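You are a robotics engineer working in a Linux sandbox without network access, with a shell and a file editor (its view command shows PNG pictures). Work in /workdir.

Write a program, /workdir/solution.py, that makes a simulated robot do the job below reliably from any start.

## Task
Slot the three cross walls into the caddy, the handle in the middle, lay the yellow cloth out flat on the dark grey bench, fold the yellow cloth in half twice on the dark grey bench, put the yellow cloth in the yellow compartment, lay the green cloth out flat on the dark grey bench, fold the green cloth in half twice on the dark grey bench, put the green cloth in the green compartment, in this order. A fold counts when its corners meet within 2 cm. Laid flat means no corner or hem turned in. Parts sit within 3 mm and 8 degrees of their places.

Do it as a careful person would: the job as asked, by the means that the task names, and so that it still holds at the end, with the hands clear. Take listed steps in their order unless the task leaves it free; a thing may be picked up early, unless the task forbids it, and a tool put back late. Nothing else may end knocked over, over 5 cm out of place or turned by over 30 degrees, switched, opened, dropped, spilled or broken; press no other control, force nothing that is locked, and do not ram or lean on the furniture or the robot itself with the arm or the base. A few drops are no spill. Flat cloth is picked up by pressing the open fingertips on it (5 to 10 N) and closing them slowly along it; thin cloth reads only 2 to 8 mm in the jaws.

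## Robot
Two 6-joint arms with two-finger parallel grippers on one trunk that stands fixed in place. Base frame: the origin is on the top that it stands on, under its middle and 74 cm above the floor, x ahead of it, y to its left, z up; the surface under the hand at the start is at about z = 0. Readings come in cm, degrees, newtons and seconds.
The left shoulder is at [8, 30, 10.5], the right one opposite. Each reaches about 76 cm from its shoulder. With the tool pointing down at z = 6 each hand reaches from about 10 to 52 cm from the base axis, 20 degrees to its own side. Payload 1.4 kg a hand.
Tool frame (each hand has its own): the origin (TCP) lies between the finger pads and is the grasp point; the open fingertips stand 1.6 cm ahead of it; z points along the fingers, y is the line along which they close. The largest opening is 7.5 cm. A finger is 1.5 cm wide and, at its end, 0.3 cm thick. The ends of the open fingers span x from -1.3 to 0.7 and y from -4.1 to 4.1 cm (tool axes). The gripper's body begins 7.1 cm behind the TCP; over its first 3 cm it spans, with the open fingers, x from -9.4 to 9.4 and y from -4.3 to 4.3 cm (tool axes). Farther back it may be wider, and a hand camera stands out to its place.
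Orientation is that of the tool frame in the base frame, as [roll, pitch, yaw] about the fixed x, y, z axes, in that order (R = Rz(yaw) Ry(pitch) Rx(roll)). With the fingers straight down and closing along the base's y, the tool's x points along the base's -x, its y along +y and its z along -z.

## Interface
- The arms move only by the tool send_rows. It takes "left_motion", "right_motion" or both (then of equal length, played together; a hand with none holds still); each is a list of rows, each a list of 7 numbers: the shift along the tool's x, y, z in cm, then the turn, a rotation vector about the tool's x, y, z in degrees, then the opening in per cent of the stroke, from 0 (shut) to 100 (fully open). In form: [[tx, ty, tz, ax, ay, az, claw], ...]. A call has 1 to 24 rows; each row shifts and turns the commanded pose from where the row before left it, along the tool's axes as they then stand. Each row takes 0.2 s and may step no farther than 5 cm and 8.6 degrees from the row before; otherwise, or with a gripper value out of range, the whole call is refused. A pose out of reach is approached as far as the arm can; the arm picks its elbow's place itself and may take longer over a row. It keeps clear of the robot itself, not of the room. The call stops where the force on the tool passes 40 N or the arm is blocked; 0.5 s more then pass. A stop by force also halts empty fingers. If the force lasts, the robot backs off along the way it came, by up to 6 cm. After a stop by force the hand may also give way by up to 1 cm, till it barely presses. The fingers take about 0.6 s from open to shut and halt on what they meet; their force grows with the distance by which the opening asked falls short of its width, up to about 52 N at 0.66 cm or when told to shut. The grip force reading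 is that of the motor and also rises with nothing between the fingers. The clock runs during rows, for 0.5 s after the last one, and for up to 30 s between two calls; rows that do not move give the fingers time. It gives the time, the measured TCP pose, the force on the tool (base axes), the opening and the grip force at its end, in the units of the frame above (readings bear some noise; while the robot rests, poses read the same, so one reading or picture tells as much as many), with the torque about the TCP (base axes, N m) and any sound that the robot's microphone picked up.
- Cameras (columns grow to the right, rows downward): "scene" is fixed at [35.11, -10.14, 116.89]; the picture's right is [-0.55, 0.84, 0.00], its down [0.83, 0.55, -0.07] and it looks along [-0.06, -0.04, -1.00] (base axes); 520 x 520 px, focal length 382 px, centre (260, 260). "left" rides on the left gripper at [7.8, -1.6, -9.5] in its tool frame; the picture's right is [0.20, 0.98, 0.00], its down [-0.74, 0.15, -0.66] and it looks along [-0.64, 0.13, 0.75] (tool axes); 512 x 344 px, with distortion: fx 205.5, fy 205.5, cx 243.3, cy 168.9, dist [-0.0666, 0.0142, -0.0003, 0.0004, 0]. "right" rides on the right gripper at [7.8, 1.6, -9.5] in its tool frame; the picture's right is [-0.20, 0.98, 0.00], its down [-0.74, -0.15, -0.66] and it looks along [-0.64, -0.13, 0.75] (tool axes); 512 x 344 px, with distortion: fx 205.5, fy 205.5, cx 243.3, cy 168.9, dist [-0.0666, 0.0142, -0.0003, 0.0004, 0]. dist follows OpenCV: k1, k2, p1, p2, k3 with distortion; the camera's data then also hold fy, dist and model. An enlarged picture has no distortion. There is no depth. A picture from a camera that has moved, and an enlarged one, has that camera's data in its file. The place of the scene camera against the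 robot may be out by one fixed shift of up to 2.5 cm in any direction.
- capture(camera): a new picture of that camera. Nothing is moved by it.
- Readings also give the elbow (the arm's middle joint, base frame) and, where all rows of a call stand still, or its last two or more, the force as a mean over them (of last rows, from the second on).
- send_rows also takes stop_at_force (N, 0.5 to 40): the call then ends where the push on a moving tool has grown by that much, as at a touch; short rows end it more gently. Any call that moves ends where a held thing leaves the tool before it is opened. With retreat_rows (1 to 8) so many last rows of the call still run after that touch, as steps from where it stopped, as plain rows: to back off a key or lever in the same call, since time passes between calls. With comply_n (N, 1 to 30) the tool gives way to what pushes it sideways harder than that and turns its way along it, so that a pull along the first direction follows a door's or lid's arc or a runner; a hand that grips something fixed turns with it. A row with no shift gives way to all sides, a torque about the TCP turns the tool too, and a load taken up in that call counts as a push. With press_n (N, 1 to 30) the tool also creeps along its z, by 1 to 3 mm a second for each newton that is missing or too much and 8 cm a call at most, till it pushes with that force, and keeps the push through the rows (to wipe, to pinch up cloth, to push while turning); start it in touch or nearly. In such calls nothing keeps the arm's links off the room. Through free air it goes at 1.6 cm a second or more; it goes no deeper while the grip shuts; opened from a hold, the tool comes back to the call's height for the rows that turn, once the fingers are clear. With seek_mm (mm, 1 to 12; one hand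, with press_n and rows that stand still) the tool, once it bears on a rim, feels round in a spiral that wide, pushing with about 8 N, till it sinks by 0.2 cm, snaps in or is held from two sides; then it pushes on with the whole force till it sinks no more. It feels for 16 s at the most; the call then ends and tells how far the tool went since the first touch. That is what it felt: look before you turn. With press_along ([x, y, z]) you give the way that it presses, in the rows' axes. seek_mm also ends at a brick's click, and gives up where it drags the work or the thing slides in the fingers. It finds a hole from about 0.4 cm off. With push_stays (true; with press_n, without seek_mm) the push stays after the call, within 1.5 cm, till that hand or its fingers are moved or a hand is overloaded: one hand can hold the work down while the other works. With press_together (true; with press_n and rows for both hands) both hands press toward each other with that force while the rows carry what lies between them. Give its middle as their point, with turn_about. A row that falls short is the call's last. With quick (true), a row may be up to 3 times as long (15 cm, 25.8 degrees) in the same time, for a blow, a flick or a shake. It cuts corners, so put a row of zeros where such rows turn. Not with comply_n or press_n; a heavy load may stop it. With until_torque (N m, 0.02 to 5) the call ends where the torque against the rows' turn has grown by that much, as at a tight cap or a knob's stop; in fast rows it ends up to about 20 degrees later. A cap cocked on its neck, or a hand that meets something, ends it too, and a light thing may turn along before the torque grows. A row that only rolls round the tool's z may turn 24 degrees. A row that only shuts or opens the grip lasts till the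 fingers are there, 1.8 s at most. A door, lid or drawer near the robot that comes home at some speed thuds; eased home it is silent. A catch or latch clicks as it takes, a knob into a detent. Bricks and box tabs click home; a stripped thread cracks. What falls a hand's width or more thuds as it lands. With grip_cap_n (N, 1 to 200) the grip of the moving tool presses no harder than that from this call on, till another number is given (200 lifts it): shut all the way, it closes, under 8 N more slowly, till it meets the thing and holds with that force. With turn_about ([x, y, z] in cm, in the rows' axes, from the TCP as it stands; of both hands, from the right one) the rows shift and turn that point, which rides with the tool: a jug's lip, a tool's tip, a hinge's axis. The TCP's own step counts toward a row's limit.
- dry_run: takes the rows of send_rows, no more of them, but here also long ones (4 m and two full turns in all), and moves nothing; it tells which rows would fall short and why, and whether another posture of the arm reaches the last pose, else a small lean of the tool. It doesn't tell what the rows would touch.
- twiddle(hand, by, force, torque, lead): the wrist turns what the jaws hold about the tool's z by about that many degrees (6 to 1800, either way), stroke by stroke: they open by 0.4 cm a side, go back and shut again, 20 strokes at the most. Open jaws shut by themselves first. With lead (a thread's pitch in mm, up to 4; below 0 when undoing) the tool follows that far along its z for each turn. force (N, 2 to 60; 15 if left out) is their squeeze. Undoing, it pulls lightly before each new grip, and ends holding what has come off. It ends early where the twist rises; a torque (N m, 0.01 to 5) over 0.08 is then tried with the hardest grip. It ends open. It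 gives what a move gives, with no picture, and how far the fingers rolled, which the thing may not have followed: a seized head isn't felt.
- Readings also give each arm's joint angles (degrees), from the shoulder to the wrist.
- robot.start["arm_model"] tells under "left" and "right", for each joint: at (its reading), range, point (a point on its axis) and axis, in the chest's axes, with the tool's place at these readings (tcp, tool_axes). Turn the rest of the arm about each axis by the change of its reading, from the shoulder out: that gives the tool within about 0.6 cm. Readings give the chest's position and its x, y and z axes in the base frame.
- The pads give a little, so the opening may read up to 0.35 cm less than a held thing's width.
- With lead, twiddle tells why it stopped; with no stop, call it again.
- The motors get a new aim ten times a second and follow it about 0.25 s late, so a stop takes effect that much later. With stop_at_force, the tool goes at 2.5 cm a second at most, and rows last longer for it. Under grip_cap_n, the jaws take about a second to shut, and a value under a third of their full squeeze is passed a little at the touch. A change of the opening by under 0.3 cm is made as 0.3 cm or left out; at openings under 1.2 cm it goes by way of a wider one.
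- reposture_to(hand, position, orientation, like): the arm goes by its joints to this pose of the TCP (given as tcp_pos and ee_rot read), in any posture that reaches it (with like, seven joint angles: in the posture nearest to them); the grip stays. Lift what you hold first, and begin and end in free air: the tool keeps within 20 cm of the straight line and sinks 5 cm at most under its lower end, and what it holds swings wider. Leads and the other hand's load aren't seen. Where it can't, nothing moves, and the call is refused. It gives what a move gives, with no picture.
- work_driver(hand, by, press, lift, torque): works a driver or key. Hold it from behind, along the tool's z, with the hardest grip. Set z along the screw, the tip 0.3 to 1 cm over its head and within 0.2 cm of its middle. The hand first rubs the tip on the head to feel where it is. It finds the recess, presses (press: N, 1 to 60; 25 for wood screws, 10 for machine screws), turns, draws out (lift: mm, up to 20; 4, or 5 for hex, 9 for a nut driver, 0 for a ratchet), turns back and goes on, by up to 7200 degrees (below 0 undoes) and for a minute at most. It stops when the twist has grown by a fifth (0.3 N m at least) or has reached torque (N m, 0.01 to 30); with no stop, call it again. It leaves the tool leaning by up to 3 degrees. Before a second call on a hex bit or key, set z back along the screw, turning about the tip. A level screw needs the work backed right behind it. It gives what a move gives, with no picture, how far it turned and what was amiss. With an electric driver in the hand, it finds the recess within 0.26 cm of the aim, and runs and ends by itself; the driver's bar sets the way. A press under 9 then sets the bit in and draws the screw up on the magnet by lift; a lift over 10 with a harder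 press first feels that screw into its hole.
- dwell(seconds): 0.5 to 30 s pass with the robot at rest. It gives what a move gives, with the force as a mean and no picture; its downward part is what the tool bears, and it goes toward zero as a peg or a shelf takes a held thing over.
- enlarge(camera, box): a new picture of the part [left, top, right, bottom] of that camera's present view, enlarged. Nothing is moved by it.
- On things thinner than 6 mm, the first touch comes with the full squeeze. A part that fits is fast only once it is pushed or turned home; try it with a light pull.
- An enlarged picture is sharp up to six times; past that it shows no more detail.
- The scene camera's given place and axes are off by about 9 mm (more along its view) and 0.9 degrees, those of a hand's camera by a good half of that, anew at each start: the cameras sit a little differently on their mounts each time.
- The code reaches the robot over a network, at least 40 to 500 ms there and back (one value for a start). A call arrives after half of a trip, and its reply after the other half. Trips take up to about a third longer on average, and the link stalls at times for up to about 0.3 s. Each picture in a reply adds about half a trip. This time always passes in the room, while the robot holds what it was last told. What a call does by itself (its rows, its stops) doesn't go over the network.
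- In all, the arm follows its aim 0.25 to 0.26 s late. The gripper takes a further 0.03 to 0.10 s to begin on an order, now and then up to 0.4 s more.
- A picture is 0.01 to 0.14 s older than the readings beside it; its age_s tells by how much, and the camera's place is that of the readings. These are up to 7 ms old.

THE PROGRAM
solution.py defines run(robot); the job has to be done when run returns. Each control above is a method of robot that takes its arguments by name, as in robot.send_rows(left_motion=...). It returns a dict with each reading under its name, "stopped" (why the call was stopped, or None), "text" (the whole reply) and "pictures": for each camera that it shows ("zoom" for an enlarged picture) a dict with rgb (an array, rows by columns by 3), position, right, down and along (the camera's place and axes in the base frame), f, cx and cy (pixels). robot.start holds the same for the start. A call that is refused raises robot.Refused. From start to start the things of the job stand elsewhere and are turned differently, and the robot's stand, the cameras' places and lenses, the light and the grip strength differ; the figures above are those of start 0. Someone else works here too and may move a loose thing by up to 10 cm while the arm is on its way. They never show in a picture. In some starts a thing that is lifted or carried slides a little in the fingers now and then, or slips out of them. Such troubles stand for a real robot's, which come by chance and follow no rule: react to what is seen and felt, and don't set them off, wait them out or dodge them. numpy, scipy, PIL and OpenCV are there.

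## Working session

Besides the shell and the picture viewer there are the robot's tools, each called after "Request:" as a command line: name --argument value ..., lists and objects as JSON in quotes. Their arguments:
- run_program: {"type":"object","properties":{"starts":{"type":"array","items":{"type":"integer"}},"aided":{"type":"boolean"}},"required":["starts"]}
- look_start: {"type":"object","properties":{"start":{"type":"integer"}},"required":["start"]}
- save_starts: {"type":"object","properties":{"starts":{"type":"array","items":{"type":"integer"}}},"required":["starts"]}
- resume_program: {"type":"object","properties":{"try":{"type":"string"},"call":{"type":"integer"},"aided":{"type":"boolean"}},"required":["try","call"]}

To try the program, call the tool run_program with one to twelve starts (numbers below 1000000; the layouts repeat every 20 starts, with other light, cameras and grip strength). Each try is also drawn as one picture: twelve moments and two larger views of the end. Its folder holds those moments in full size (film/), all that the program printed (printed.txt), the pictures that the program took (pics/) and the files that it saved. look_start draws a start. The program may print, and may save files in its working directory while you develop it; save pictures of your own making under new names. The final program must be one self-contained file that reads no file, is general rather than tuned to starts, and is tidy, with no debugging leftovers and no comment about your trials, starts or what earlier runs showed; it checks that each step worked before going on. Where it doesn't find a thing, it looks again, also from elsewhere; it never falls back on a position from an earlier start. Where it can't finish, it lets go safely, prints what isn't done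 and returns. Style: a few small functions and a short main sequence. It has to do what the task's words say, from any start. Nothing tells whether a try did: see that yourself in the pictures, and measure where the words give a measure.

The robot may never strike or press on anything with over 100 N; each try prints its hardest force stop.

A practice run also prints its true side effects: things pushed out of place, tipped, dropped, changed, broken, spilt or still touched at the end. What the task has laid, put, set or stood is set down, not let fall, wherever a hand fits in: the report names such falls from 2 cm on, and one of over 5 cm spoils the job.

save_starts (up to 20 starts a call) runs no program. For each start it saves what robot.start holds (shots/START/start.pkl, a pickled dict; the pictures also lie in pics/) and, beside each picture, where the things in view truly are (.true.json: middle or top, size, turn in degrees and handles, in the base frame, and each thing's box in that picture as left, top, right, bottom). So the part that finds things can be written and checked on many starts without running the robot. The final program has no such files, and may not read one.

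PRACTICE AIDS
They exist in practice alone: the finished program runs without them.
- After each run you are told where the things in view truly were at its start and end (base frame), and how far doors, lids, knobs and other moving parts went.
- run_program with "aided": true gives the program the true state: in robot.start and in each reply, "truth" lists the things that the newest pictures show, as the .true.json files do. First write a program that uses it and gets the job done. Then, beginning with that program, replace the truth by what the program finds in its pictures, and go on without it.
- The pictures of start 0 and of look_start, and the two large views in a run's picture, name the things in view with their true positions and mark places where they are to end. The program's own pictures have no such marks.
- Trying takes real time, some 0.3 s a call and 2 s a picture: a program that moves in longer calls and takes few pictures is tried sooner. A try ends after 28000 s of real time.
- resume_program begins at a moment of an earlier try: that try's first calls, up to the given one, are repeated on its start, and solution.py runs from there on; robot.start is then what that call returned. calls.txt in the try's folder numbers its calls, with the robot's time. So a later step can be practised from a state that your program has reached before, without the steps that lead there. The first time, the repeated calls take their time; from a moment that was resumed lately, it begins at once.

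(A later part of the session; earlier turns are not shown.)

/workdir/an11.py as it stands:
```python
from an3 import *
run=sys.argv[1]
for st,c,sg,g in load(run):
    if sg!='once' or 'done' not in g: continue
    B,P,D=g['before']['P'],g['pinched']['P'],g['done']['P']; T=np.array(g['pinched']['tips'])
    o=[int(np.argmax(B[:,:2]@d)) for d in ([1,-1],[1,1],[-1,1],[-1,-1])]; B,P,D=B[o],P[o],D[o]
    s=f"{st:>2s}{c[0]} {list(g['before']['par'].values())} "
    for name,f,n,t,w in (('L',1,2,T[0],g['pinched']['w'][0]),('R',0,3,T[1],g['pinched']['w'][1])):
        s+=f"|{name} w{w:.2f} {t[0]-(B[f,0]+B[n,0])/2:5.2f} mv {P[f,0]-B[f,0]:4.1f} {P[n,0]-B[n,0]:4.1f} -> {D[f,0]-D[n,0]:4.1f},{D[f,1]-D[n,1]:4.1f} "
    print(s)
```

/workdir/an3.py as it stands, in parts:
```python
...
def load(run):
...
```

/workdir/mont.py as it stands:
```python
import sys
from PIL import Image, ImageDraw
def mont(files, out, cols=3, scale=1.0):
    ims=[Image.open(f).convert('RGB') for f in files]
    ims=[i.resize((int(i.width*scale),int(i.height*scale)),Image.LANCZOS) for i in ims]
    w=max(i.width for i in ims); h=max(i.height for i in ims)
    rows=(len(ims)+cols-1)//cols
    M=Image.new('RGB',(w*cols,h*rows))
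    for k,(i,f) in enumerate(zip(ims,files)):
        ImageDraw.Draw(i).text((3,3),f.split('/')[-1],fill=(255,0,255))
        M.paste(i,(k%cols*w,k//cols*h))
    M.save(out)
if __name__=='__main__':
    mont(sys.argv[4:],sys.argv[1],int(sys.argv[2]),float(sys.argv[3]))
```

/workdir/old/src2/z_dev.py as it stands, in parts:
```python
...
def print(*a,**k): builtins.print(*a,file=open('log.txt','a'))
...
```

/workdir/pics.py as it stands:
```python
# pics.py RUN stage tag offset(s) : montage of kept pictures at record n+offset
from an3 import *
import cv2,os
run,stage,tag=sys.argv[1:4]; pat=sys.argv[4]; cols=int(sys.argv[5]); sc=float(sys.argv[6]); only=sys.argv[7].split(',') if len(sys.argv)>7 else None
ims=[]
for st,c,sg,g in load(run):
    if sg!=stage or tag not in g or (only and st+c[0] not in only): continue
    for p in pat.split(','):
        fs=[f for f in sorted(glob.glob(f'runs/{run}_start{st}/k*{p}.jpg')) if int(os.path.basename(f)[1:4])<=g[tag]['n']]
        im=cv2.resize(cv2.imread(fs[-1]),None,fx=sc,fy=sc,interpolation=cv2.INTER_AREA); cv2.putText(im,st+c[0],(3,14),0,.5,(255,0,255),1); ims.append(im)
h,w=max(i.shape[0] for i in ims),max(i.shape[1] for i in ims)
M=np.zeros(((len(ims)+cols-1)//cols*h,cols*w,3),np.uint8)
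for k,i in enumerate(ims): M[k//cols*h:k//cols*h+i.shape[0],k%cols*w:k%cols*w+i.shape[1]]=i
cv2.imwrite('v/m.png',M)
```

```bash
cd /workdir; grep -n "" runs/072_start83/log.txt | sed -n '1,200p' | grep -v "tilt " | cut -c1-200 | tail -48
```

```text
50:  half down r t=97.8 c=59 real=174 tip=[29.15  6.02  5.61] d=[ 0.19 -0.05  0.33] dR=[ 0.1 -0.5 -0.2] F=[2.2 2.2 2.2] w=0.4
54:   shares 0.59 0.65 0.43 moved [-0.36 -0.   -0.14] [-0.    0.03 -0.01]
56:   locate share 0.56 moved [ 0.14 -0.03  0.24] [ 0.33  0.18 -0.38]
60:   shares 0.61 0.65 0.41 moved [-0.45 -0.    0.14] [0.   3.39 0.  ]
62:   locate share 0.58 moved [ 0.2  -0.01  0.39] [ 0.33 -0.05 -0.63]
66:   shares 0.59 0.62 0.50 moved [-0.02 -0.   -0.47] [-0.    0.2   0.02]
69:== slot 1 place -3.2 grasp [0.  0.  1.8] lean 39
70:   locate share 0.61 moved [-0.08 -0.23  0.21] [ 0.05  0.29 -0.31]
71:  before grip r t=120.8 c=75 real=197 tip=[ 24.82 -19.2    2.45] d=[ 0.11  0.09 -0.06] dR=[ 0.1 -0.4  0. ] F=[-1.  -3.3 -1.9] w=2.63
72:  gripped r t=122.0 c=76 real=198 tip=[ 24.86 -19.14   2.5 ] d=[ 0.14  0.15 -0.02] dR=[ 0.2 -0.5 -0.1] F=[-0.5 -1.5 -0.8] w=0.4
73:   watch share 0.66 [ 0.76 -0.23 -0.07] [-0.4  -0.56  0.13]
74:   watch share 0.56 [ 0.49 -0.1  -0.04] [-0.23 -0.35  0.05]
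78:   shares 0.53 0.53 0.37 moved [-1.35  0.   -2.93] [ 0.    3.02 -0.01]
79:   locate share 0.56 moved [0.5  0.36 0.23] [ 0.11 -0.05 -0.59]
81:   locate share 0.59 moved [0.66 0.36 0.34] [ 0.1  -0.19 -1.02]
89:   shares 0.52 0.51 0.12 moved [-0.02  0.   -1.09] [-0.   -0.01  0.  ]
90:RETRY seat_wall Lost('the wall is not to be seen')
91:   locate share 0.61 moved [-0.59 -0.26  0.  ] [-0.04  0.07  0.14]
92:   watch share 0.66 [ 0.5  -0.3  -0.06] [-0.37 -0.33  0.19]
93:   watch share 0.58 [ 0.29 -0.14  0.01] [-0.21 -0.18  0.21]
101:   shares 0.49 0.48 0.14 moved [-1.06  0.    1.22] [-0.   0.3  0. ]
102:RETRY seat_wall Lost('the wall is not to be seen')
103:   locate share 0.61 moved [-0.6  -0.25 -0.04] [ 0.01 -0.08  0.11]
104:   watch share 0.65 [ 0.58 -0.31 -0.06] [-0.41 -0.37  0.23]
105:   watch share 0.56 [ 0.35 -0.19  0.04] [-0.27 -0.2   0.24]
111:   shares 0.53 0.54 0.30 moved [-1.41  0.   -3.37] [ 0.    2.98 -0.01]
112:   locate share 0.58 moved [0.46 0.43 0.4 ] [ 0.19 -0.33 -0.68]
114:   locate share 0.60 moved [0.39 0.29 0.5 ] [ 0.16 -0.22 -0.37]
122:   shares 0.53 0.53 0.05 moved [ 0.88 -0.   -0.5 ] [ 0.   -3.55  0.02]
123:Traceback (most recent call last):
124:  File "solution.py", line 1634, in run
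125:    for index in (0,1,-1): slot_wall(cell,index)
126:                           ~~~~~~~~~^^^^^^^^^^^^
127:  File "solution.py", line 1038, in slot_wall
128:    cell.persist(seat_wall, wall, index, flip)
129:    ~~~~~~~~~~~~^^^^^^^^^^^^^^^^^^^^^^^^^^^^^^
130:  File "solution.py", line 778, in persist
131:    return step(self, *what)
132:  File "solution.py", line 994, in seat_wall
133:    wall, caddy = align_wall(cell, wall, goal)
134:                  ~~~~~~~~~~^^^^^^^^^^^^^^^^^^
135:  File "solution.py", line 931, in align_wall
136:    wall = sight_wall(cell, wall.carried(ORIGIN, pose), caddy).carried(pose, ORIGIN)
137:           ~~~~~~~~~~^^^^^^^^^^^^^^^^^^^^^^^^^^^^^^^^^^^^^^^^^
138:  File "solution.py", line 893, in sight_wall
139:    raise Lost('the wall is not to be seen')
140:<run_path>.Lost: the wall is not to be seen
141:
```

```bash
cd /workdir; grep -B14 -A6 "SHIFT wall rest" runs/072_start84/log.txt | grep -v "tilt " | cut -c1-180 | head -24; cd runs/072_start83; ls k* | tail -22 | tr '\n' ' '; python3 ../../mont.py ../../v/m.png 3 0.9 $(ls k* | tail -22 | sed -n '1,9p')
```

```text
   shares 0.49 0.49 0.36 moved [ 0.12  0.   -0.  ] [-0.   -0.02 -0.02]
   locate share 0.67 moved [0.18 0.09 0.33] [ 0.31 -0.04 -0.04]
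   shares 0.48 0.50 0.49 moved [-0.14 -0.01 -0.42] [-0.    0.15  0.05]
== move rest [ 27.47 -21.19   0.75] [  -0.      0.   -104.43] -> [ 33.68 -16.59   0.75] [  -0.      0.   -104.14]
   locate share 0.65 moved [ 0.13 -0.15  0.08] [-0.04  0.    0.14]
  before grip r t=116.2 c=51 real=180 tip=[ 27.72 -21.26   0.88] d=[0.13 0.07 0.06] dR=[ 0.1 -0.4 -0. ] F=[-1.7 -0.6  2.1] w=3.65
  gripped r t=118.0 c=52 real=183 tip=[ 27.74 -21.21   0.85] d=[0.15 0.13 0.02] dR=[ 0.3 -0.4 -0.2] F=[-0.9 -0.4  1.3] w=1.51
   STOP 53 stopped in row 8 (right hand): the held thing left the tool; the commanded pose is now the measured one
   SHIFT wall rest [ 23.1 -24.  127. ] [ 26.5 -21.4 130. ] call 56
   locate share 0.60 moved [-2.   -1.21  0.02] [-0.05 -0.22 -0.51]
RETRY take_wall Slipped('stopped in row 8 (right hand): the held thing left the tool; the commanded pose is now the measured one')
   locate share 0.53 moved [-0.15 -0.67 -0.08] [ 0.02 -0.15 -0.34]
== slot 1 place -3.2 grasp [0.  0.  1.8] lean 33
   locate share 0.76 moved [ 0.13 -0.1  -0.05] [-0.02 -0.15  0.32]
  before grip r t=155.3 c=71 real=215 tip=[ 29.72 -23.94   2.26] d=[0.44 0.1  0.01] dR=[ 0.1 -0.8  0.1] F=[ 0.3 -0.4  0.4] w=2.61
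--
   shares 0.35 0.40 0.43 moved [ 0.06 -0.   -0.05] [-0.   -0.3   0.04]
   locate share 0.67 moved [0.28 0.34 0.38] [0.23 0.12 0.05]
   shares 0.35 0.43 0.41 moved [ 0.14 -0.   -0.3 ] [ 0.   -0.24  0.02]
== move rest [ 23.39 -24.5    0.75] [  -0.      0.   -111.61] -> [ -5.2  -40.7    0.75] [ -0.     0.   -46.31]
   locate share 0.37 moved [ 0.06 -0.37  0.23] [ 0.06  0.03 -0.07]
  before grip r t=245.7 c=125 real=326 tip=[ 23.73 -24.71   0.91] d=[ 0.28  0.16 -0.07] dR=[ 0.4 -0.6 -0.2] F=[1.3 0.8 1.4] w=3.6
  gripped r t=247.5 c=126 real=328 tip=[ 23.69 -24.73   0.93] d=[ 0.24  0.13 -0.05] dR=[ 0.5 -0.7 -0.5] F=[1.2 0.6 0.5] w=1.51
   SHIFT wall rest [ 26.5 -21.4 130. ] [-10.9 -40.9 -90. ] call 132
k031_79.jpg k032_80.jpg k033_83.jpg k034_83.jpg k035_84.jpg k036_88.jpg k037_89.jpg k038_89.jpg k039_97.jpg k040_101.jpg k041_102.jpg k042_105.jpg k043_105.jpg k044_113.jpg k045_117.jpg k046_118.jpg k047_121.jpg k048_121.jpg k049_122.jpg k050_126.jpg k051_127.jpg k052_127.jpg 
```

View /workdir/v/m.png

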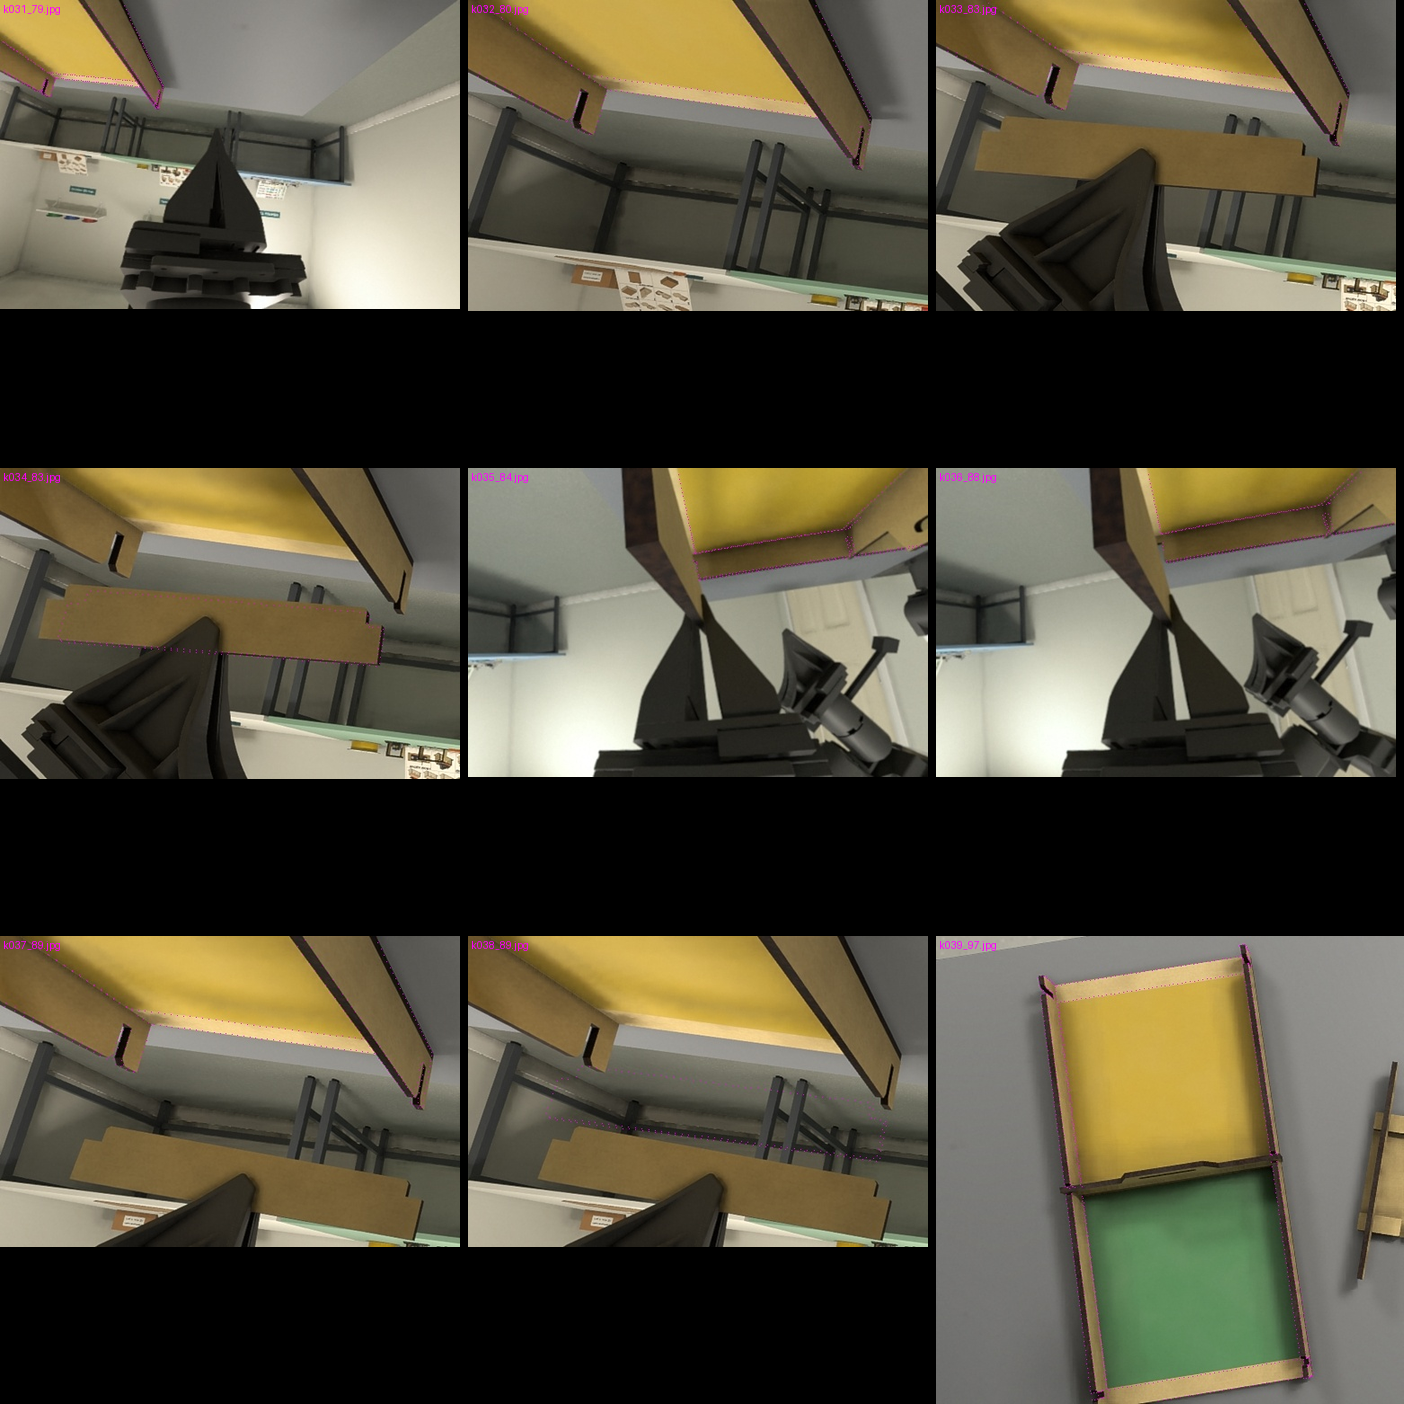

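```bash
cd /workdir; sed -n '69,122p' runs/072_start83/log.txt | grep -v "^    tilt" | cut -c1-200; grep -n "" runs/072_start83/calls.txt | sed -n '78,92p' | cut -c1-200; grep -h "shares" runs/07[012]_start*/log.txt | awk '{gsub(/[\[\]]/," "); if ($8<-1.5||$8>1.5||$6>1||$6<-1) print}' | cut -c1-120
```

```text
== slot 1 place -3.2 grasp [0.  0.  1.8] lean 39
   locate share 0.61 moved [-0.08 -0.23  0.21] [ 0.05  0.29 -0.31]
  before grip r t=120.8 c=75 real=197 tip=[ 24.82 -19.2    2.45] d=[ 0.11  0.09 -0.06] dR=[ 0.1 -0.4  0. ] F=[-1.  -3.3 -1.9] w=2.63
  gripped r t=122.0 c=76 real=198 tip=[ 24.86 -19.14   2.5 ] d=[ 0.14  0.15 -0.02] dR=[ 0.2 -0.5 -0.1] F=[-0.5 -1.5 -0.8] w=0.4
   watch share 0.66 [ 0.76 -0.23 -0.07] [-0.4  -0.56  0.13]
   watch share 0.56 [ 0.49 -0.1  -0.04] [-0.23 -0.35  0.05]
   shares 0.53 0.53 0.37 moved [-1.35  0.   -2.93] [ 0.    3.02 -0.01]
   locate share 0.56 moved [0.5  0.36 0.23] [ 0.11 -0.05 -0.59]
  align off [1.41 0.08 0.68] true [-0.6  -0.3   7.25] yaw 0 tilt 1 z [7.6, 11.4] caddy [31.2, 5.6] 90.0
   locate share 0.59 moved [0.66 0.36 0.34] [ 0.1  -0.19 -1.02]
   shares 0.52 0.51 0.12 moved [-0.02  0.   -1.09] [-0.   -0.01  0.  ]
RETRY seat_wall Lost('the wall is not to be seen')
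   locate share 0.61 moved [-0.59 -0.26  0.  ] [-0.04  0.07  0.14]
   watch share 0.66 [ 0.5  -0.3  -0.06] [-0.37 -0.33  0.19]
   watch share 0.58 [ 0.29 -0.14  0.01] [-0.21 -0.18  0.21]
   shares 0.49 0.48 0.14 moved [-1.06  0.    1.22] [-0.   0.3  0. ]
RETRY seat_wall Lost('the wall is not to be seen')
   locate share 0.61 moved [-0.6  -0.25 -0.04] [ 0.01 -0.08  0.11]
   watch share 0.65 [ 0.58 -0.31 -0.06] [-0.41 -0.37  0.23]
   watch share 0.56 [ 0.35 -0.19  0.04] [-0.27 -0.2   0.24]
   shares 0.53 0.54 0.30 moved [-1.41  0.   -3.37] [ 0.    2.98 -0.01]
   locate share 0.58 moved [0.46 0.43 0.4 ] [ 0.19 -0.33 -0.68]
  align off [1.3  0.52 1.79] true [-0.7  -0.2   6.55] yaw 0 tilt 1 z [6.9, 10.7] caddy [31.2, 5.6] 90.0
   locate share 0.60 moved [0.39 0.29 0.5 ] [ 0.16 -0.22 -0.37]
   shares 0.53 0.53 0.05 moved [ 0.88 -0.   -0.5 ] [ 0.   -3.55  0.02]
78:78 128.7 s send_rows
79:79 128.8 s capture
80:80 129.3 s enlarge
81:81 135.0 s send_rows
82:82 136.4 s send_rows
83:83 136.6 s enlarge
84:84 137.4 s capture
85:85 139.1 s send_rows
86:86 140.3 s send_rows
87:87 141.6 s send_rows
88:88 141.7 s capture
89:89 142.2 s enlarge
90:90 143.9 s reposture_to
91:91 144.8 s send_rows
92:92 145.7 s reposture_to
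   shares 0.60 0.60 0.49 moved  -1.1  -0.01 -0.16   -0.    0.89  0.05 
   shares 0.47 0.47 0.16 moved  -2.11  0.    1.41    0.   -0.73  0.   
   shares 0.48 0.48 0.34 moved  -2.19  0.   -3.22    0.    2.97 -0.01 
   shares 0.50 0.50 0.61 moved  -1.21  0.   -0.73    0.    0.66 -0.01 
   shares 0.66 0.66 0.34 moved  -1.22 -0.   -0.57   -0.    0.48  0.01 
   shares 0.64 0.62 0.47 moved  -1.37  0.   -0.45    0.    1.54 -0.02 
   shares 0.49 0.50 0.51 moved  -1.1   0.    0.45   -0.   -0.42 -0.06 
   shares 0.52 0.51 0.36 moved  -1.18 -0.01  0.24   -0.    1.38  0.07 
   shares 0.49 0.49 0.42 moved  -1.16 -0.01  0.09   -0.    0.9   0.09 
   shares 0.53 0.53 0.37 moved  -1.35  0.   -2.93    0.    3.02 -0.01 
   shares 0.49 0.48 0.14 moved  -1.06  0.    1.22   -0.   0.3  0.  
   shares 0.53 0.54 0.30 moved  -1.41  0.   -3.37    0.    2.98 -0.01 
   shares 0.42 0.42 0.52 moved  -1.7   0.01 -0.79    0.    2.06 -0.13 
   shares 0.59 0.59 0.52 moved  -1.25 -0.   -0.52    0.    1.15 -0.02 
   shares 0.56 0.58 0.39 moved  -1.55  0.   -2.58    0.    5.91 -0.01 
   shares 0.57 0.58 0.54 moved  -1.3  -0.   -0.75   -0.    3.02 -0.   
   shares 0.47 0.47 0.42 moved  -1.15 -0.01 -0.18   -0.    1.07  0.05 
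   shares 0.50 0.50 0.35 moved   1.22 -0.    0.15    0.   -0.31 -0.02 
   shares 0.51 0.51 0.45 moved  -1.3   0.01  0.1    0.   0.58 0.04 
```

```bash
cd /workdir/runs/072_start83; python3 ../../mont.py ../../v/m.png 2 1.0 k034_83.jpg k038_89.jpg k048_121.jpg k052_127.jpg; sed -n '76,90p' calls.txt | cut -c1-300 | head -3; ls pics | sed -n '20,34p' | tr '\n' ' '; ls
```

```text
76 122.0 s send_rows
77 123.5 s send_rows
78 128.7 s send_rows
015_right.png 018_scene.json 018_scene.png 021_right.json 021_right.png 030_left.json 030_left.png 031_zoom.json 031_zoom.png 035_zoom.json 035_zoom.png 036_right.json 036_right.png 041_right.json 041_right.png calls.txt
film
film.png
k001_16.jpg
k002_23.jpg
k003_24.jpg
k004_27.jpg
k005_27.jpg
k006_28.jpg
k007_32.jpg
k008_33.jpg
k009_33.jpg
k010_37.jpg
k011_40.jpg
k012_40.jpg
k013_41.jpg
k014_43.jpg
k015_43.jpg
k016_44.jpg
k017_48.jpg
k018_49.jpg
k019_49.jpg
k020_53.jpg
k021_57.jpg
k022_60.jpg
k023_60.jpg
k024_62.jpg
k025_63.jpg
k026_63.jpg
k027_68.jpg
k028_69.jpg
k029_69.jpg
k030_72.jpg
k031_79.jpg
k032_80.jpg
k033_83.jpg
k034_83.jpg
k035_84.jpg
k036_88.jpg
k037_89.jpg
k038_89.jpg
k039_97.jpg
k040_101.jpg
k041_102.jpg
k042_105.jpg
k043_105.jpg
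k044_113.jpg
k045_117.jpg
k046_118.jpg
k047_121.jpg
k048_121.jpg
k049_122.jpg
k050_126.jpg
k051_127.jpg
k052_127.jpg
log.txt
pics
printed.txt
solution.py
```

View /workdir/v/m.png

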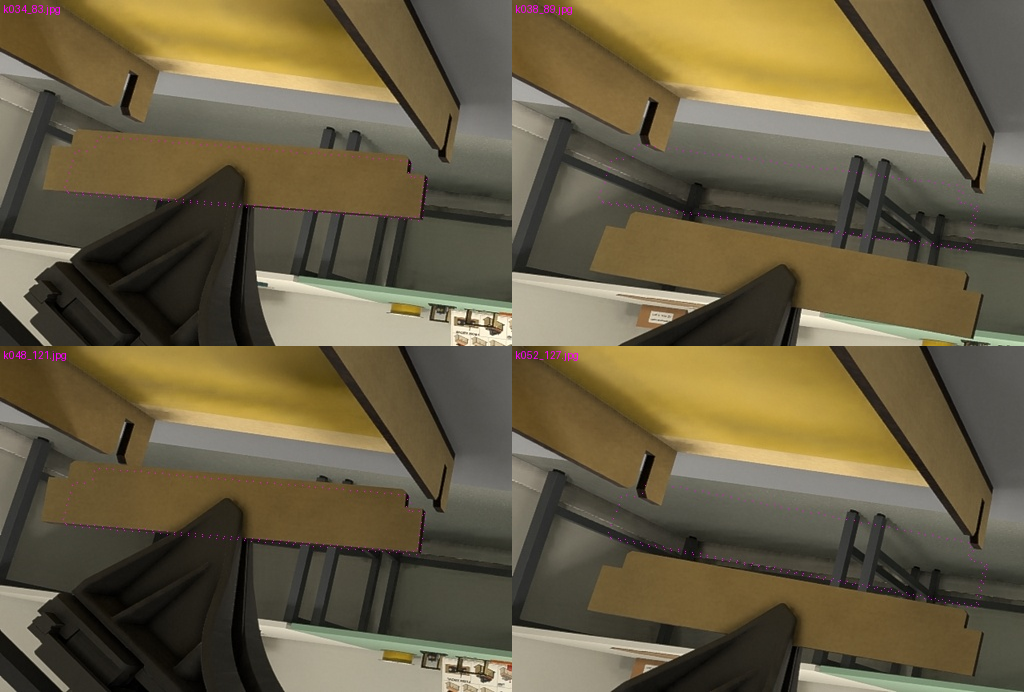

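```bash
cd /workdir/runs/072_start83; ls pics | grep -E "^0(7|8)" | tr '\n' ' '; ls pics | wc -l; for f in $(ls pics/*.json | sed -n '14,24p'); do echo $f $(python3 -c "
import json,sys; d=json.load(open('$f')); print(d.get('age_s'), d.get('position'), list(d)[:0])"); done; cd ..; grep -l -E "moved \[-2.19|moved \[-1.55  0.   -2.58" 07*_start*/log.txt; grep -B3 -A6 "moved \[-2.19" 070_start*/log.txt | grep -v "  tilt" | cut -c1-170;  grep -B6 -A12 "moved \[-1.55  0.   -2.58" 07*_start*/log.txt | grep -v "  tilt" | cut -c1-190
```

```text
071_right.json 071_right.png 075_zoom.json 075_zoom.png 077_right.json 077_right.png 078_zoom.json 078_zoom.png 084_right.json 084_right.png 086_zoom.json 086_zoom.png 108
pics/031_zoom.json 0.036 [44.82, 28.89, 15.42] []
pics/035_zoom.json 0.047 [44.8, 28.82, 15.37] []
pics/036_right.json 0.028 [27.87, -2.98, 20.23] []
pics/041_right.json 0.031 [27.58, -2.89, 18.78] []
pics/042_zoom.json 0.04 [44.79, 28.78, 15.33] []
pics/047_right.json 0.019 [27.56, -3.14, 18.14] []
pics/051_zoom.json 0.024 [44.77, 28.72, 15.28] []
pics/052_right.json 0.024 [27.54, -2.81, 14.5] []
pics/054_zoom.json 0.044 [44.76, 28.71, 15.26] []
pics/055_right.json 0.045 [27.29, -3.08, 18.95] []
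pics/060_right.json 0.041 [27.46, -3.47, 17.58] []
070_start63/log.txt
072_start86/log.txt
070_start63/log.txt:   shares 0.48 0.48 0.34 moved [-2.19  0.   -3.22] [ 0.    2.97 -0.01]
070_start63/log.txt-   locate share 0.60 moved [0.41 0.57 0.24] [ 0.19 -0.13 -0.35]
070_start63/log.txt-  align off [2.48 0.29 1.66] true [-0.6  -1.2   6.15] yaw 0 tilt 2 z [6.5, 10.4] caddy [31.0, 5.5] 90.0
070_start63/log.txt-   locate share 0.55 moved [0.62 0.77 0.56] [ 0.23 -0.25 -0.47]
072_start86/log.txt-   shares 0.57 0.58 0.49 moved [-0.68 -0.   -0.2 ] [0.  6.5 0. ]
072_start86/log.txt-  levelling [ 39.04 -32.89   2.35]
072_start86/log.txt-  levelled r t=180.2 c=110 real=265 tip=[ 38.96 -33.25   1.93] d=[-0.08 -0.36 -0.42] dR=[-0.1  0.4 -0.8] F=[-0.1  0.8  5.9] w=0.41
072_start86/log.txt:   shares 0.56 0.58 0.39 moved [-1.55  0.   -2.58] [ 0.    5.91 -0.01]
072_start86/log.txt-   locate share 0.49 moved [0.93 1.18 0.76] [ 0.26 -0.59  0.27]
072_start86/log.txt-  align off [2.55 0.09 1.26] true [ 0.1  -0.2   7.25] yaw 0 tilt 2 z [7.5, 11.6] caddy [26.0, 5.6] 90.0
072_start86/log.txt-   locate share 0.59 moved [0.34 0.34 0.19] [-0.02 -0.38 -0.61]
072_start86/log.txt-   shares 0.55 0.58 0.02 moved [-0.43 -0.    1.01] [-0.   12.87  0.01]
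072_start86/log.txt-RETRY seat_wall Lost('the wall is not to be seen')
```

```bash
cd /workdir; cat an7.py; cat an3.py | head -40; python3 an7.py 072 twice before,pinched,done stack | cut -c1-230
```

```text
from an3 import *
run=sys.argv[1]; stage=sys.argv[2]; tags=sys.argv[3].split(','); keys=sys.argv[4].split(',') if len(sys.argv)>4 else []
for st,c,sg,g in load(run):
    if sg!=stage or tags[0] not in g: continue
    par=g[tags[0]]['par']; line=f"{st:>2s}{c[0]} "+' '.join(f'{par[k]}' for k in keys if k in par)
    for t in tags:
        if t not in g: continue
        P=g[t]['P']; line+=f" |{t[:3]} w{g[t]['w'][1]:.2f}"
        if t==tags[0]: line+=f" ({P[0,0]:5.1f})"; P0=P
        elif t=='pinched': line+=f" ({P[0,0]-P0[0,0]:4.1f})"
        line+=''.join(f" {P[i,0]-P[0,0]:4.1f},{P[i,1]-P[0,1]:4.1f}" for i in (3,1,2))
        line+=f" m{max(np.linalg.norm(a-b) for a in P for b in P):.1f}"
    print(line)
import json,glob,sys,numpy as np,itertools
np.set_printoptions(precision=1,suppress=True,linewidth=200)
def load(run):
    for f in sorted(glob.glob(f'runs/{run}_start*/rec.jsonl')):
        G={}
        k=0
        for l in open(f):
            d=json.loads(l); d['P']=np.array(d['P'])
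            if d['tag']=='before': k+=1
            G.setdefault((k,d['colour'],d['stage']),{})[d['tag']]=d
        for key,g in G.items(): yield f.split('/')[1][9:],key[1],key[2],g
def s(a): return ' '.join(f'{x:5.1f}' for x in np.ravel(a))
if __name__=='__main__':
  for st,c,stage,g in load(sys.argv[1]):
    if stage!=sys.argv[2] or 'before' not in g: continue
    P=g['before']['P']; o=np.lexsort((-P[:,1],-np.sign(P[:,0]))) 
    print(st,c,g['before']['par'],'n',g['before']['n'])
    for t in sys.argv[3].split(','):
        if t in g: d=g[t]; print(f'  {t:8s}','|'.join(s(p) for p in d['P'][o]),' T',s(d['tips'][0]),'|',s(d['tips'][1]),'w',d['w'])
80y 0 |bef w4.93 (-13.9)  0.3, 0.9 28.1, 0.4 28.1, 0.6 m28.1 |pin w0.33 ( 1.0)  0.1, 1.0 25.4, 1.4 24.5, 1.2 m25.4 |don w2.97  0.4, 0.9  0.3,-0.3  1.1,-0.1 m1.5
81y 0.15 |bef w4.99 (-13.6)  0.5, 0.6 28.1, 0.6 28.4, 1.2 m28.4 |pin w0.36 ( 0.6)  0.3, 0.7 25.4, 1.1 24.5, 1.3 m25.4 |don w3.00  0.7, 0.6 -0.1, 0.2  0.8, 0.4 m1.4
82y 0 |bef w4.99 (-14.2)  0.3, 0.9 28.1, 0.3 27.9, 0.6 m28.1 |pin w0.32 ( 0.8)  0.1, 1.1 25.3, 1.3 24.3, 1.3 m25.4 |don w3.01  0.3, 1.1  0.2,-0.2  1.0, 0.1 m1.6
82g 0.15 |bef w4.99 (-14.3)  0.4, 0.8 28.1, 0.2 28.0, 0.6 m28.1 |pin w0.48 ( 0.4)  0.3, 0.9 25.4, 0.8 24.5, 0.9 m25.4 |don w3.01  0.5, 0.8  0.2, 0.1  0.9, 0.2 m1.6
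84y 0.15 |bef w4.93 (-14.5)  0.2, 1.0 28.1, 0.4 28.1, 0.6 m28.1 |pin w0.46 ( 0.7)  0.0, 1.1 26.4, 1.5 25.5, 1.7 m26.4 |don w3.02  0.3, 1.1  0.0,-0.4  1.1,-0.1 m1.6
84g 0 |bef w4.99 (-14.8)  0.7, 0.7 28.1,-0.1 28.2, 0.5 m28.2 |pin w0.41 ( 1.4)  0.2, 1.0 26.1, 1.2 24.8, 1.4 m26.1 |don w3.02  0.2, 1.0 -0.7, 0.2  0.2, 0.7 m1.3
85y 0.15 |bef w4.94 (-14.2)  0.4, 0.9 28.1, 0.4 28.0, 0.6 m28.1 |pin w0.32 ( 1.5) -0.9, 2.0 23.6, 2.2 22.8, 2.0 m24.5 |don w3.04 -0.4, 1.9 -1.2, 0.2  0.4,-0.4 m2.7
85g 0 |bef w4.92 (-13.6)  0.5, 0.8 28.0, 0.1 27.8, 0.5 m28.0 |pin w0.30 ( 2.0) -1.0, 2.6 24.3, 2.6 23.8, 2.4 m25.3 |don w3.04 -1.3, 2.8 -4.1, 2.7 -1.4, 2.1 m4.9
86y 0.15 |bef w4.99 (-13.2) -1.3, 4.7 28.0, 1.4 26.3, 1.5 m29.5 |pin w0.35 ( 0.8) -1.6, 4.8 24.5, 2.1 23.5, 2.8 m26.2 |don w3.01 -1.1, 4.9  0.7, 1.3  4.2, 1.5 m6.3
86g 0.15 |bef w4.99 (-14.6)  0.3, 0.8 28.0, 0.1 28.1, 0.2 m28.1 |pin w0.53 ( 0.2)  0.2, 0.8 26.7, 1.3 26.0, 1.1 m26.8 |don w3.04  0.4, 0.9 -0.8,-0.1  0.0, 0.0 m1.7
87y 0.15 |bef w4.97 (-15.0)  0.5, 0.8 28.1,-0.3 28.2, 0.1 m28.2 |pin w0.32 ( 0.6)  0.2, 0.9 25.6, 0.4 24.3, 0.5 m25.6 |don w3.02  0.4, 0.9  0.2,-0.3  0.7, 0.1 m1.3
88y 0 |bef w4.92 (-14.6)  0.4, 0.6 27.8, 0.2 27.8, 0.5 m27.8 |pin w0.48 ( 0.6)  0.2, 0.7 26.3, 2.4 25.7, 1.7 m26.5 |don w3.00  0.6, 0.8 -0.4, 0.1  0.4, 0.3 m1.2
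88g 0 |bef w4.92 (-14.0)  0.1,-0.2 26.9,-0.3 28.1, 0.6 m28.1
88g 0 |bef w5.02 (-14.0)  0.4,-0.2 27.1, 0.2 27.4, 1.2 m27.4
88g 0 |bef w5.04 (-14.1)  0.5,-0.1 27.2, 0.1 27.8, 0.9 m27.8 |pin w0.70 ( 0.3)  0.3, 0.3 23.5, 2.5 25.9, 2.4 m26.1 |don w3.00  1.1, 0.2  0.1,-0.9  1.4,-0.9 m1.8
89y 0 |bef w4.97 (-14.3)  0.6, 0.6 28.0, 0.1 28.2, 0.5 m28.2 |pin w0.31 ( 1.0)  0.2, 0.7 25.9, 0.9 24.7, 1.0 m25.9 |don w3.04  0.8, 0.5 -0.0,-0.3  0.9,-0.0 m1.3
89g 0 |bef w4.99 (-14.0)  0.3, 0.9 28.1, 0.7 28.0, 1.0 m28.1 |pin w0.34 ( 0.8) -0.0, 1.1 25.2, 1.5 24.2, 1.4 m25.2 |don w2.99  0.3, 1.1  0.1,-0.1  0.8, 0.1 m1.6
90y 0.15 |bef w5.00 (-14.3)  0.5, 0.8 28.0, 0.2 28.1, 0.7 m28.1 |pin w0.33 ( 0.1)  0.4, 0.8 25.8, 0.4 24.5, 0.6 m25.8 |don w2.96  0.6, 0.7 -0.2,-0.3  0.5, 0.0 m1.4
90g 0.15 |bef w5.00 (-14.5)  0.2, 0.8 28.1, 0.1 28.2, 0.5 m28.2 |pin w0.33 ( 0.2)  0.2, 0.7 25.7, 0.3 25.1, 0.7 m25.7 |don w3.03  0.7, 0.7 -0.6,-0.6  0.6,-0.2 m2.0
91y 0.15 |bef w5.00 (-14.2)  0.3, 0.8 28.0, 0.4 27.9, 0.7 m28.0 |pin w0.43 ( 0.9) -0.0, 1.0 25.8, 1.6 26.1, 2.5 m26.2 |don w3.02  0.1, 1.2 -0.2,-0.3  1.0,-0.4 m1.9
91g 0 |bef w4.94 (-14.5)  0.4, 0.9 28.1, 0.3 28.1, 0.7 m28.1 |pin w0.38 ( 1.2)  0.1, 1.2 25.0, 1.3 24.2, 1.4 m25.0 |don w2.95  0.3, 1.0  0.4,-0.5  1.5,-0.2 m2.0
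```

```bash
cd /workdir; awk '/## yellowflat/,/## yellowonce/' runs/072_start86/log.txt | cut -c1-190; python3 an11.py 072 | cut -c1-200; python3 pics.py 072 once pinched pil,pir 4 0.7 86y,85y
```

```text
## yellowflat call 207 t=358.9
PAR once {'opening': 5.2, 'bias': -0.15}
   hem [ 0.4  -0.51] hidden False held True
   hem [-0.53 -0.53] hidden False held True
   hem [-0.49 -0.27] hidden False held True
   hem [-0.61 -0.32] hidden False held True
   before   w [5.22 5.22] d [28.1 28.1 28.2 28.3 39.5 40.3] P [ 14.9 -14.4   0.1] [14.5 13.7  0.1] [-13.8  13.8   0.1] [-13.3 -14.3   0.3]
  touch l t=370.6 c=214 real=510 tip=[ 32.01 -13.88   0.73] d=[-0.13  0.06  0.63] dR=[ 0.4  0.2 -0.3] F=[ 3.4 -3.4  8.1] w=5.22
  touch r t=370.6 c=214 real=510 tip=[ 33.14 -37.42   0.14] d=[ 0.05 -0.04  0.04] dR=[-0.1 -0.1  0.4] F=[-0.6  0.3  1. ] w=5.22
  level 0.36 push 8.0 l t=372.2 c=215 real=513 tip=[ 31.92 -13.83   0.55] d=[-0.22  0.11  0.45] dR=[ 0.3  0.  -0.5] F=[ 3.  -2.2 15.1] w=5.22
  level 0.28 push 8.0 r t=372.2 c=215 real=513 tip=[ 33.15 -37.56  -0.01] d=[ 0.06 -0.18 -0.11] dR=[-0.3  0.   0.3] F=[ 1.7 -0.5  8.4] w=5.22
  level -0.21 push 8.0 l t=373.3 c=216 real=515 tip=[ 32.11 -13.7    0.51] d=[-0.03  0.24  0.44] dR=[ 0.4 -0.5 -0.2] F=[-3.7  3.7  9.6] w=5.22
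  level -0.07 push 8.0 r t=373.3 c=216 real=515 tip=[ 33.16 -37.47  -0.09] d=[ 0.08 -0.09 -0.16] dR=[-0.1 -0.5  0.4] F=[-2.2  1.2  8.4] w=5.22
  level -0.12 push 8.0 l t=374.2 c=217 real=517 tip=[ 32.04 -13.76   0.56] d=[-0.1   0.18  0.52] dR=[ 0.4 -0.1 -0.3] F=[ 0.6 -2.7 11.8] w=5.22
  level -0.07 push 8.0 r t=374.2 c=217 real=517 tip=[ 33.16 -37.47  -0.09] d=[ 0.08 -0.09 -0.16] dR=[-0.1 -0.5  0.4] F=[-2.2  1.2  8.4] w=5.22
  level 0.22 push 8.0 l t=375.1 c=218 real=519 tip=[ 32.04 -13.76   0.62] d=[-0.11  0.18  0.61] dR=[-0.   0.1 -0.3] F=[ 2.1 -4.1 11.8] w=5.22
  level -0.07 push 8.0 r t=375.1 c=218 real=519 tip=[ 33.16 -37.47  -0.09] d=[ 0.08 -0.09 -0.16] dR=[-0.1 -0.5  0.4] F=[-2.2  1.2  8.4] w=5.22
  level 0.10 push 8.0 l t=376.1 c=219 real=520 tip=[ 32.17 -13.63   0.55] d=[0.03 0.31 0.57] dR=[-0.  -0.  -0.2] F=[-1.9  2.7  9.1] w=5.22
  level -0.07 push 8.0 r t=376.1 c=219 real=520 tip=[ 33.16 -37.47  -0.09] d=[ 0.08 -0.09 -0.16] dR=[-0.1 -0.5  0.4] F=[-2.2  1.2  8.4] w=5.22
  pinched l t=382.3 c=222 real=534 tip=[ 32.17 -13.64   0.55] d=[0.02 0.3  0.57] dR=[-0.1  0.1 -0.2] F=[-2.9  1.4  7.7] w=0.18
  pinched r t=382.3 c=222 real=534 tip=[ 33.12 -37.42  -0.03] d=[ 0.03 -0.05 -0.1 ] dR=[0.2 0.2 0.3] F=[-2.2 -0.1  8.2] w=0.16
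   pinched  w [0.18 0.16] d [20.4 24.3 25.2 28.1 32.5 36.8] P [ 12.9 -14.7   0.1] [12.8 13.4  0.1] [-11.6  12.8   0.1] [ -7.3 -12.1   0.1]
   hung     w [0.18 0.16] d [ 1.3  5.5 24.  25.2 26.8 28.1] P [  6.6 -15.2   3. ] [ 4.7 12.8  1.3] [ 4.7 11.5  1.3] [  2.3 -12.1   4.4]
  see yellow at [ 24.76 -25.61] 1.2 size [14.5  28.48] area 370 sides [27.57 13.26 27.01 11.64] fill [0.29 0.28 0.45 0.26] TRUE open 0.52 top 1.9 d [ 1.7 10.1 26.  26.4 27.7 28.1] corners [ 
   done     w [2.97 2.97] d [ 1.7 10.1 26.  26.4 27.7 28.1] P [ -0.8 -14.6   0.1] [-0.4 13.5  0.1] [-0.7 11.8  0.1] [-10.7 -12.3   0.1]
## yellowonce call 232 t=401.8
80y [5.2, -0.15] |L w0.18 -0.87 mv -2.0  2.2 ->  0.1, 0.1 |R w0.20 -1.63 mv -2.4  1.9 ->  1.0,-0.4 
81y [5.2, -0.15] |L w0.29 -0.71 mv -2.3  2.0 ->  0.5,-0.3 |R w0.19 -1.89 mv -2.2  2.2 ->  0.6,-0.5 
82y [5.2, -0.15] |L w0.16 -0.06 mv -2.2  2.1 ->  0.3, 0.1 |R w0.19 -1.29 mv -2.3  2.1 ->  1.0,-0.4 
82g [4.6, -0.15] |L w0.19  0.20 mv -1.7  2.1 ->  0.4, 0.1 |R w0.19 -1.09 mv -2.3  2.2 ->  0.9,-0.4 
84y [5.2, 0.1] |L w0.17  0.31 mv -1.9  2.3 ->  0.2,-0.0 |R w0.20 -0.66 mv -2.0  2.2 ->  1.1,-0.3 
84g [5.2, -0.15] |L w0.17  0.27 mv -2.2  2.0 ->  0.6,-0.2 |R w0.17 -0.52 mv -1.9  3.0 ->  0.7,-0.6 
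85y [5.2, -0.15] |L w0.23 -0.31 mv -2.4  2.0 ->  0.2, 0.1 |R w0.23 -1.02 mv -2.4  1.9 ->  0.9,-0.5 
85g [5.2, 0.1] |L w0.23 -0.83 mv -2.3  1.9 ->  0.4, 0.1 |R w0.20 -1.23 mv -2.0  2.4 ->  0.8,-0.5 
86y [5.2, -0.15] |L w0.18 -0.11 mv -1.7  2.3 ->  0.3, 1.7 |R w0.16 -0.84 mv -2.0  6.0 ->  9.8,-2.4 
86g [5.2, 0.1] |L w0.18 -0.15 mv -1.9  2.1 -> -0.0,-0.1 |R w0.18 -0.48 mv -2.1  2.2 ->  0.8,-0.4 
87y [5.2, -0.15] |L w0.21  0.42 mv -2.0  2.3 ->  0.4,-0.2 |R w0.19  0.22 mv -2.1  2.2 ->  0.9,-0.5 
88y [5.2, 0.1] |L w0.22  0.60 mv -1.9  2.3 ->  0.3,-0.0 |R w0.18 -0.91 mv -2.3  2.1 ->  0.7,-0.3 
88g [5.2, -0.15] |L w0.18  0.34 mv -1.8  2.4 ->  0.3,-0.5 |R w0.22 -1.18 mv -2.4  1.9 ->  0.4,-0.5 
89y [4.6, 0.1] |L w0.18 -0.30 mv -1.9  2.1 ->  0.4,-0.2 |R w0.23 -0.77 mv -2.0  2.4 ->  0.6,-0.7 
89g [4.6, -0.15] |L w0.21 -0.33 mv -2.1  2.1 ->  0.3, 0.1 |R w0.23 -1.19 mv -2.1  2.3 ->  0.9,-0.4 
90y [5.2, -0.15] |L w0.18  0.14 mv -2.1  2.2 ->  0.5,-0.0 |R w0.26 -1.09 mv -2.3  2.0 ->  0.8,-0.5 
90g [4.6, 0.1] |L w0.18  0.12 mv -2.2  2.1 ->  0.3,-0.1 |R w0.18 -0.66 mv -2.2  2.2 ->  0.7,-0.5 
91y [5.2, 0.1] |L w0.18  0.32 mv -1.8  2.4 ->  0.3, 0.2 |R w0.19 -0.85 mv -2.2  2.1 ->  0.8,-0.4 
91g [4.6, -0.15] |L w0.18  0.45 mv -1.9  2.3 ->  0.3, 0.0 |R w0.23 -0.73 mv -2.5  2.1 ->  0.9,-0.4 
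```

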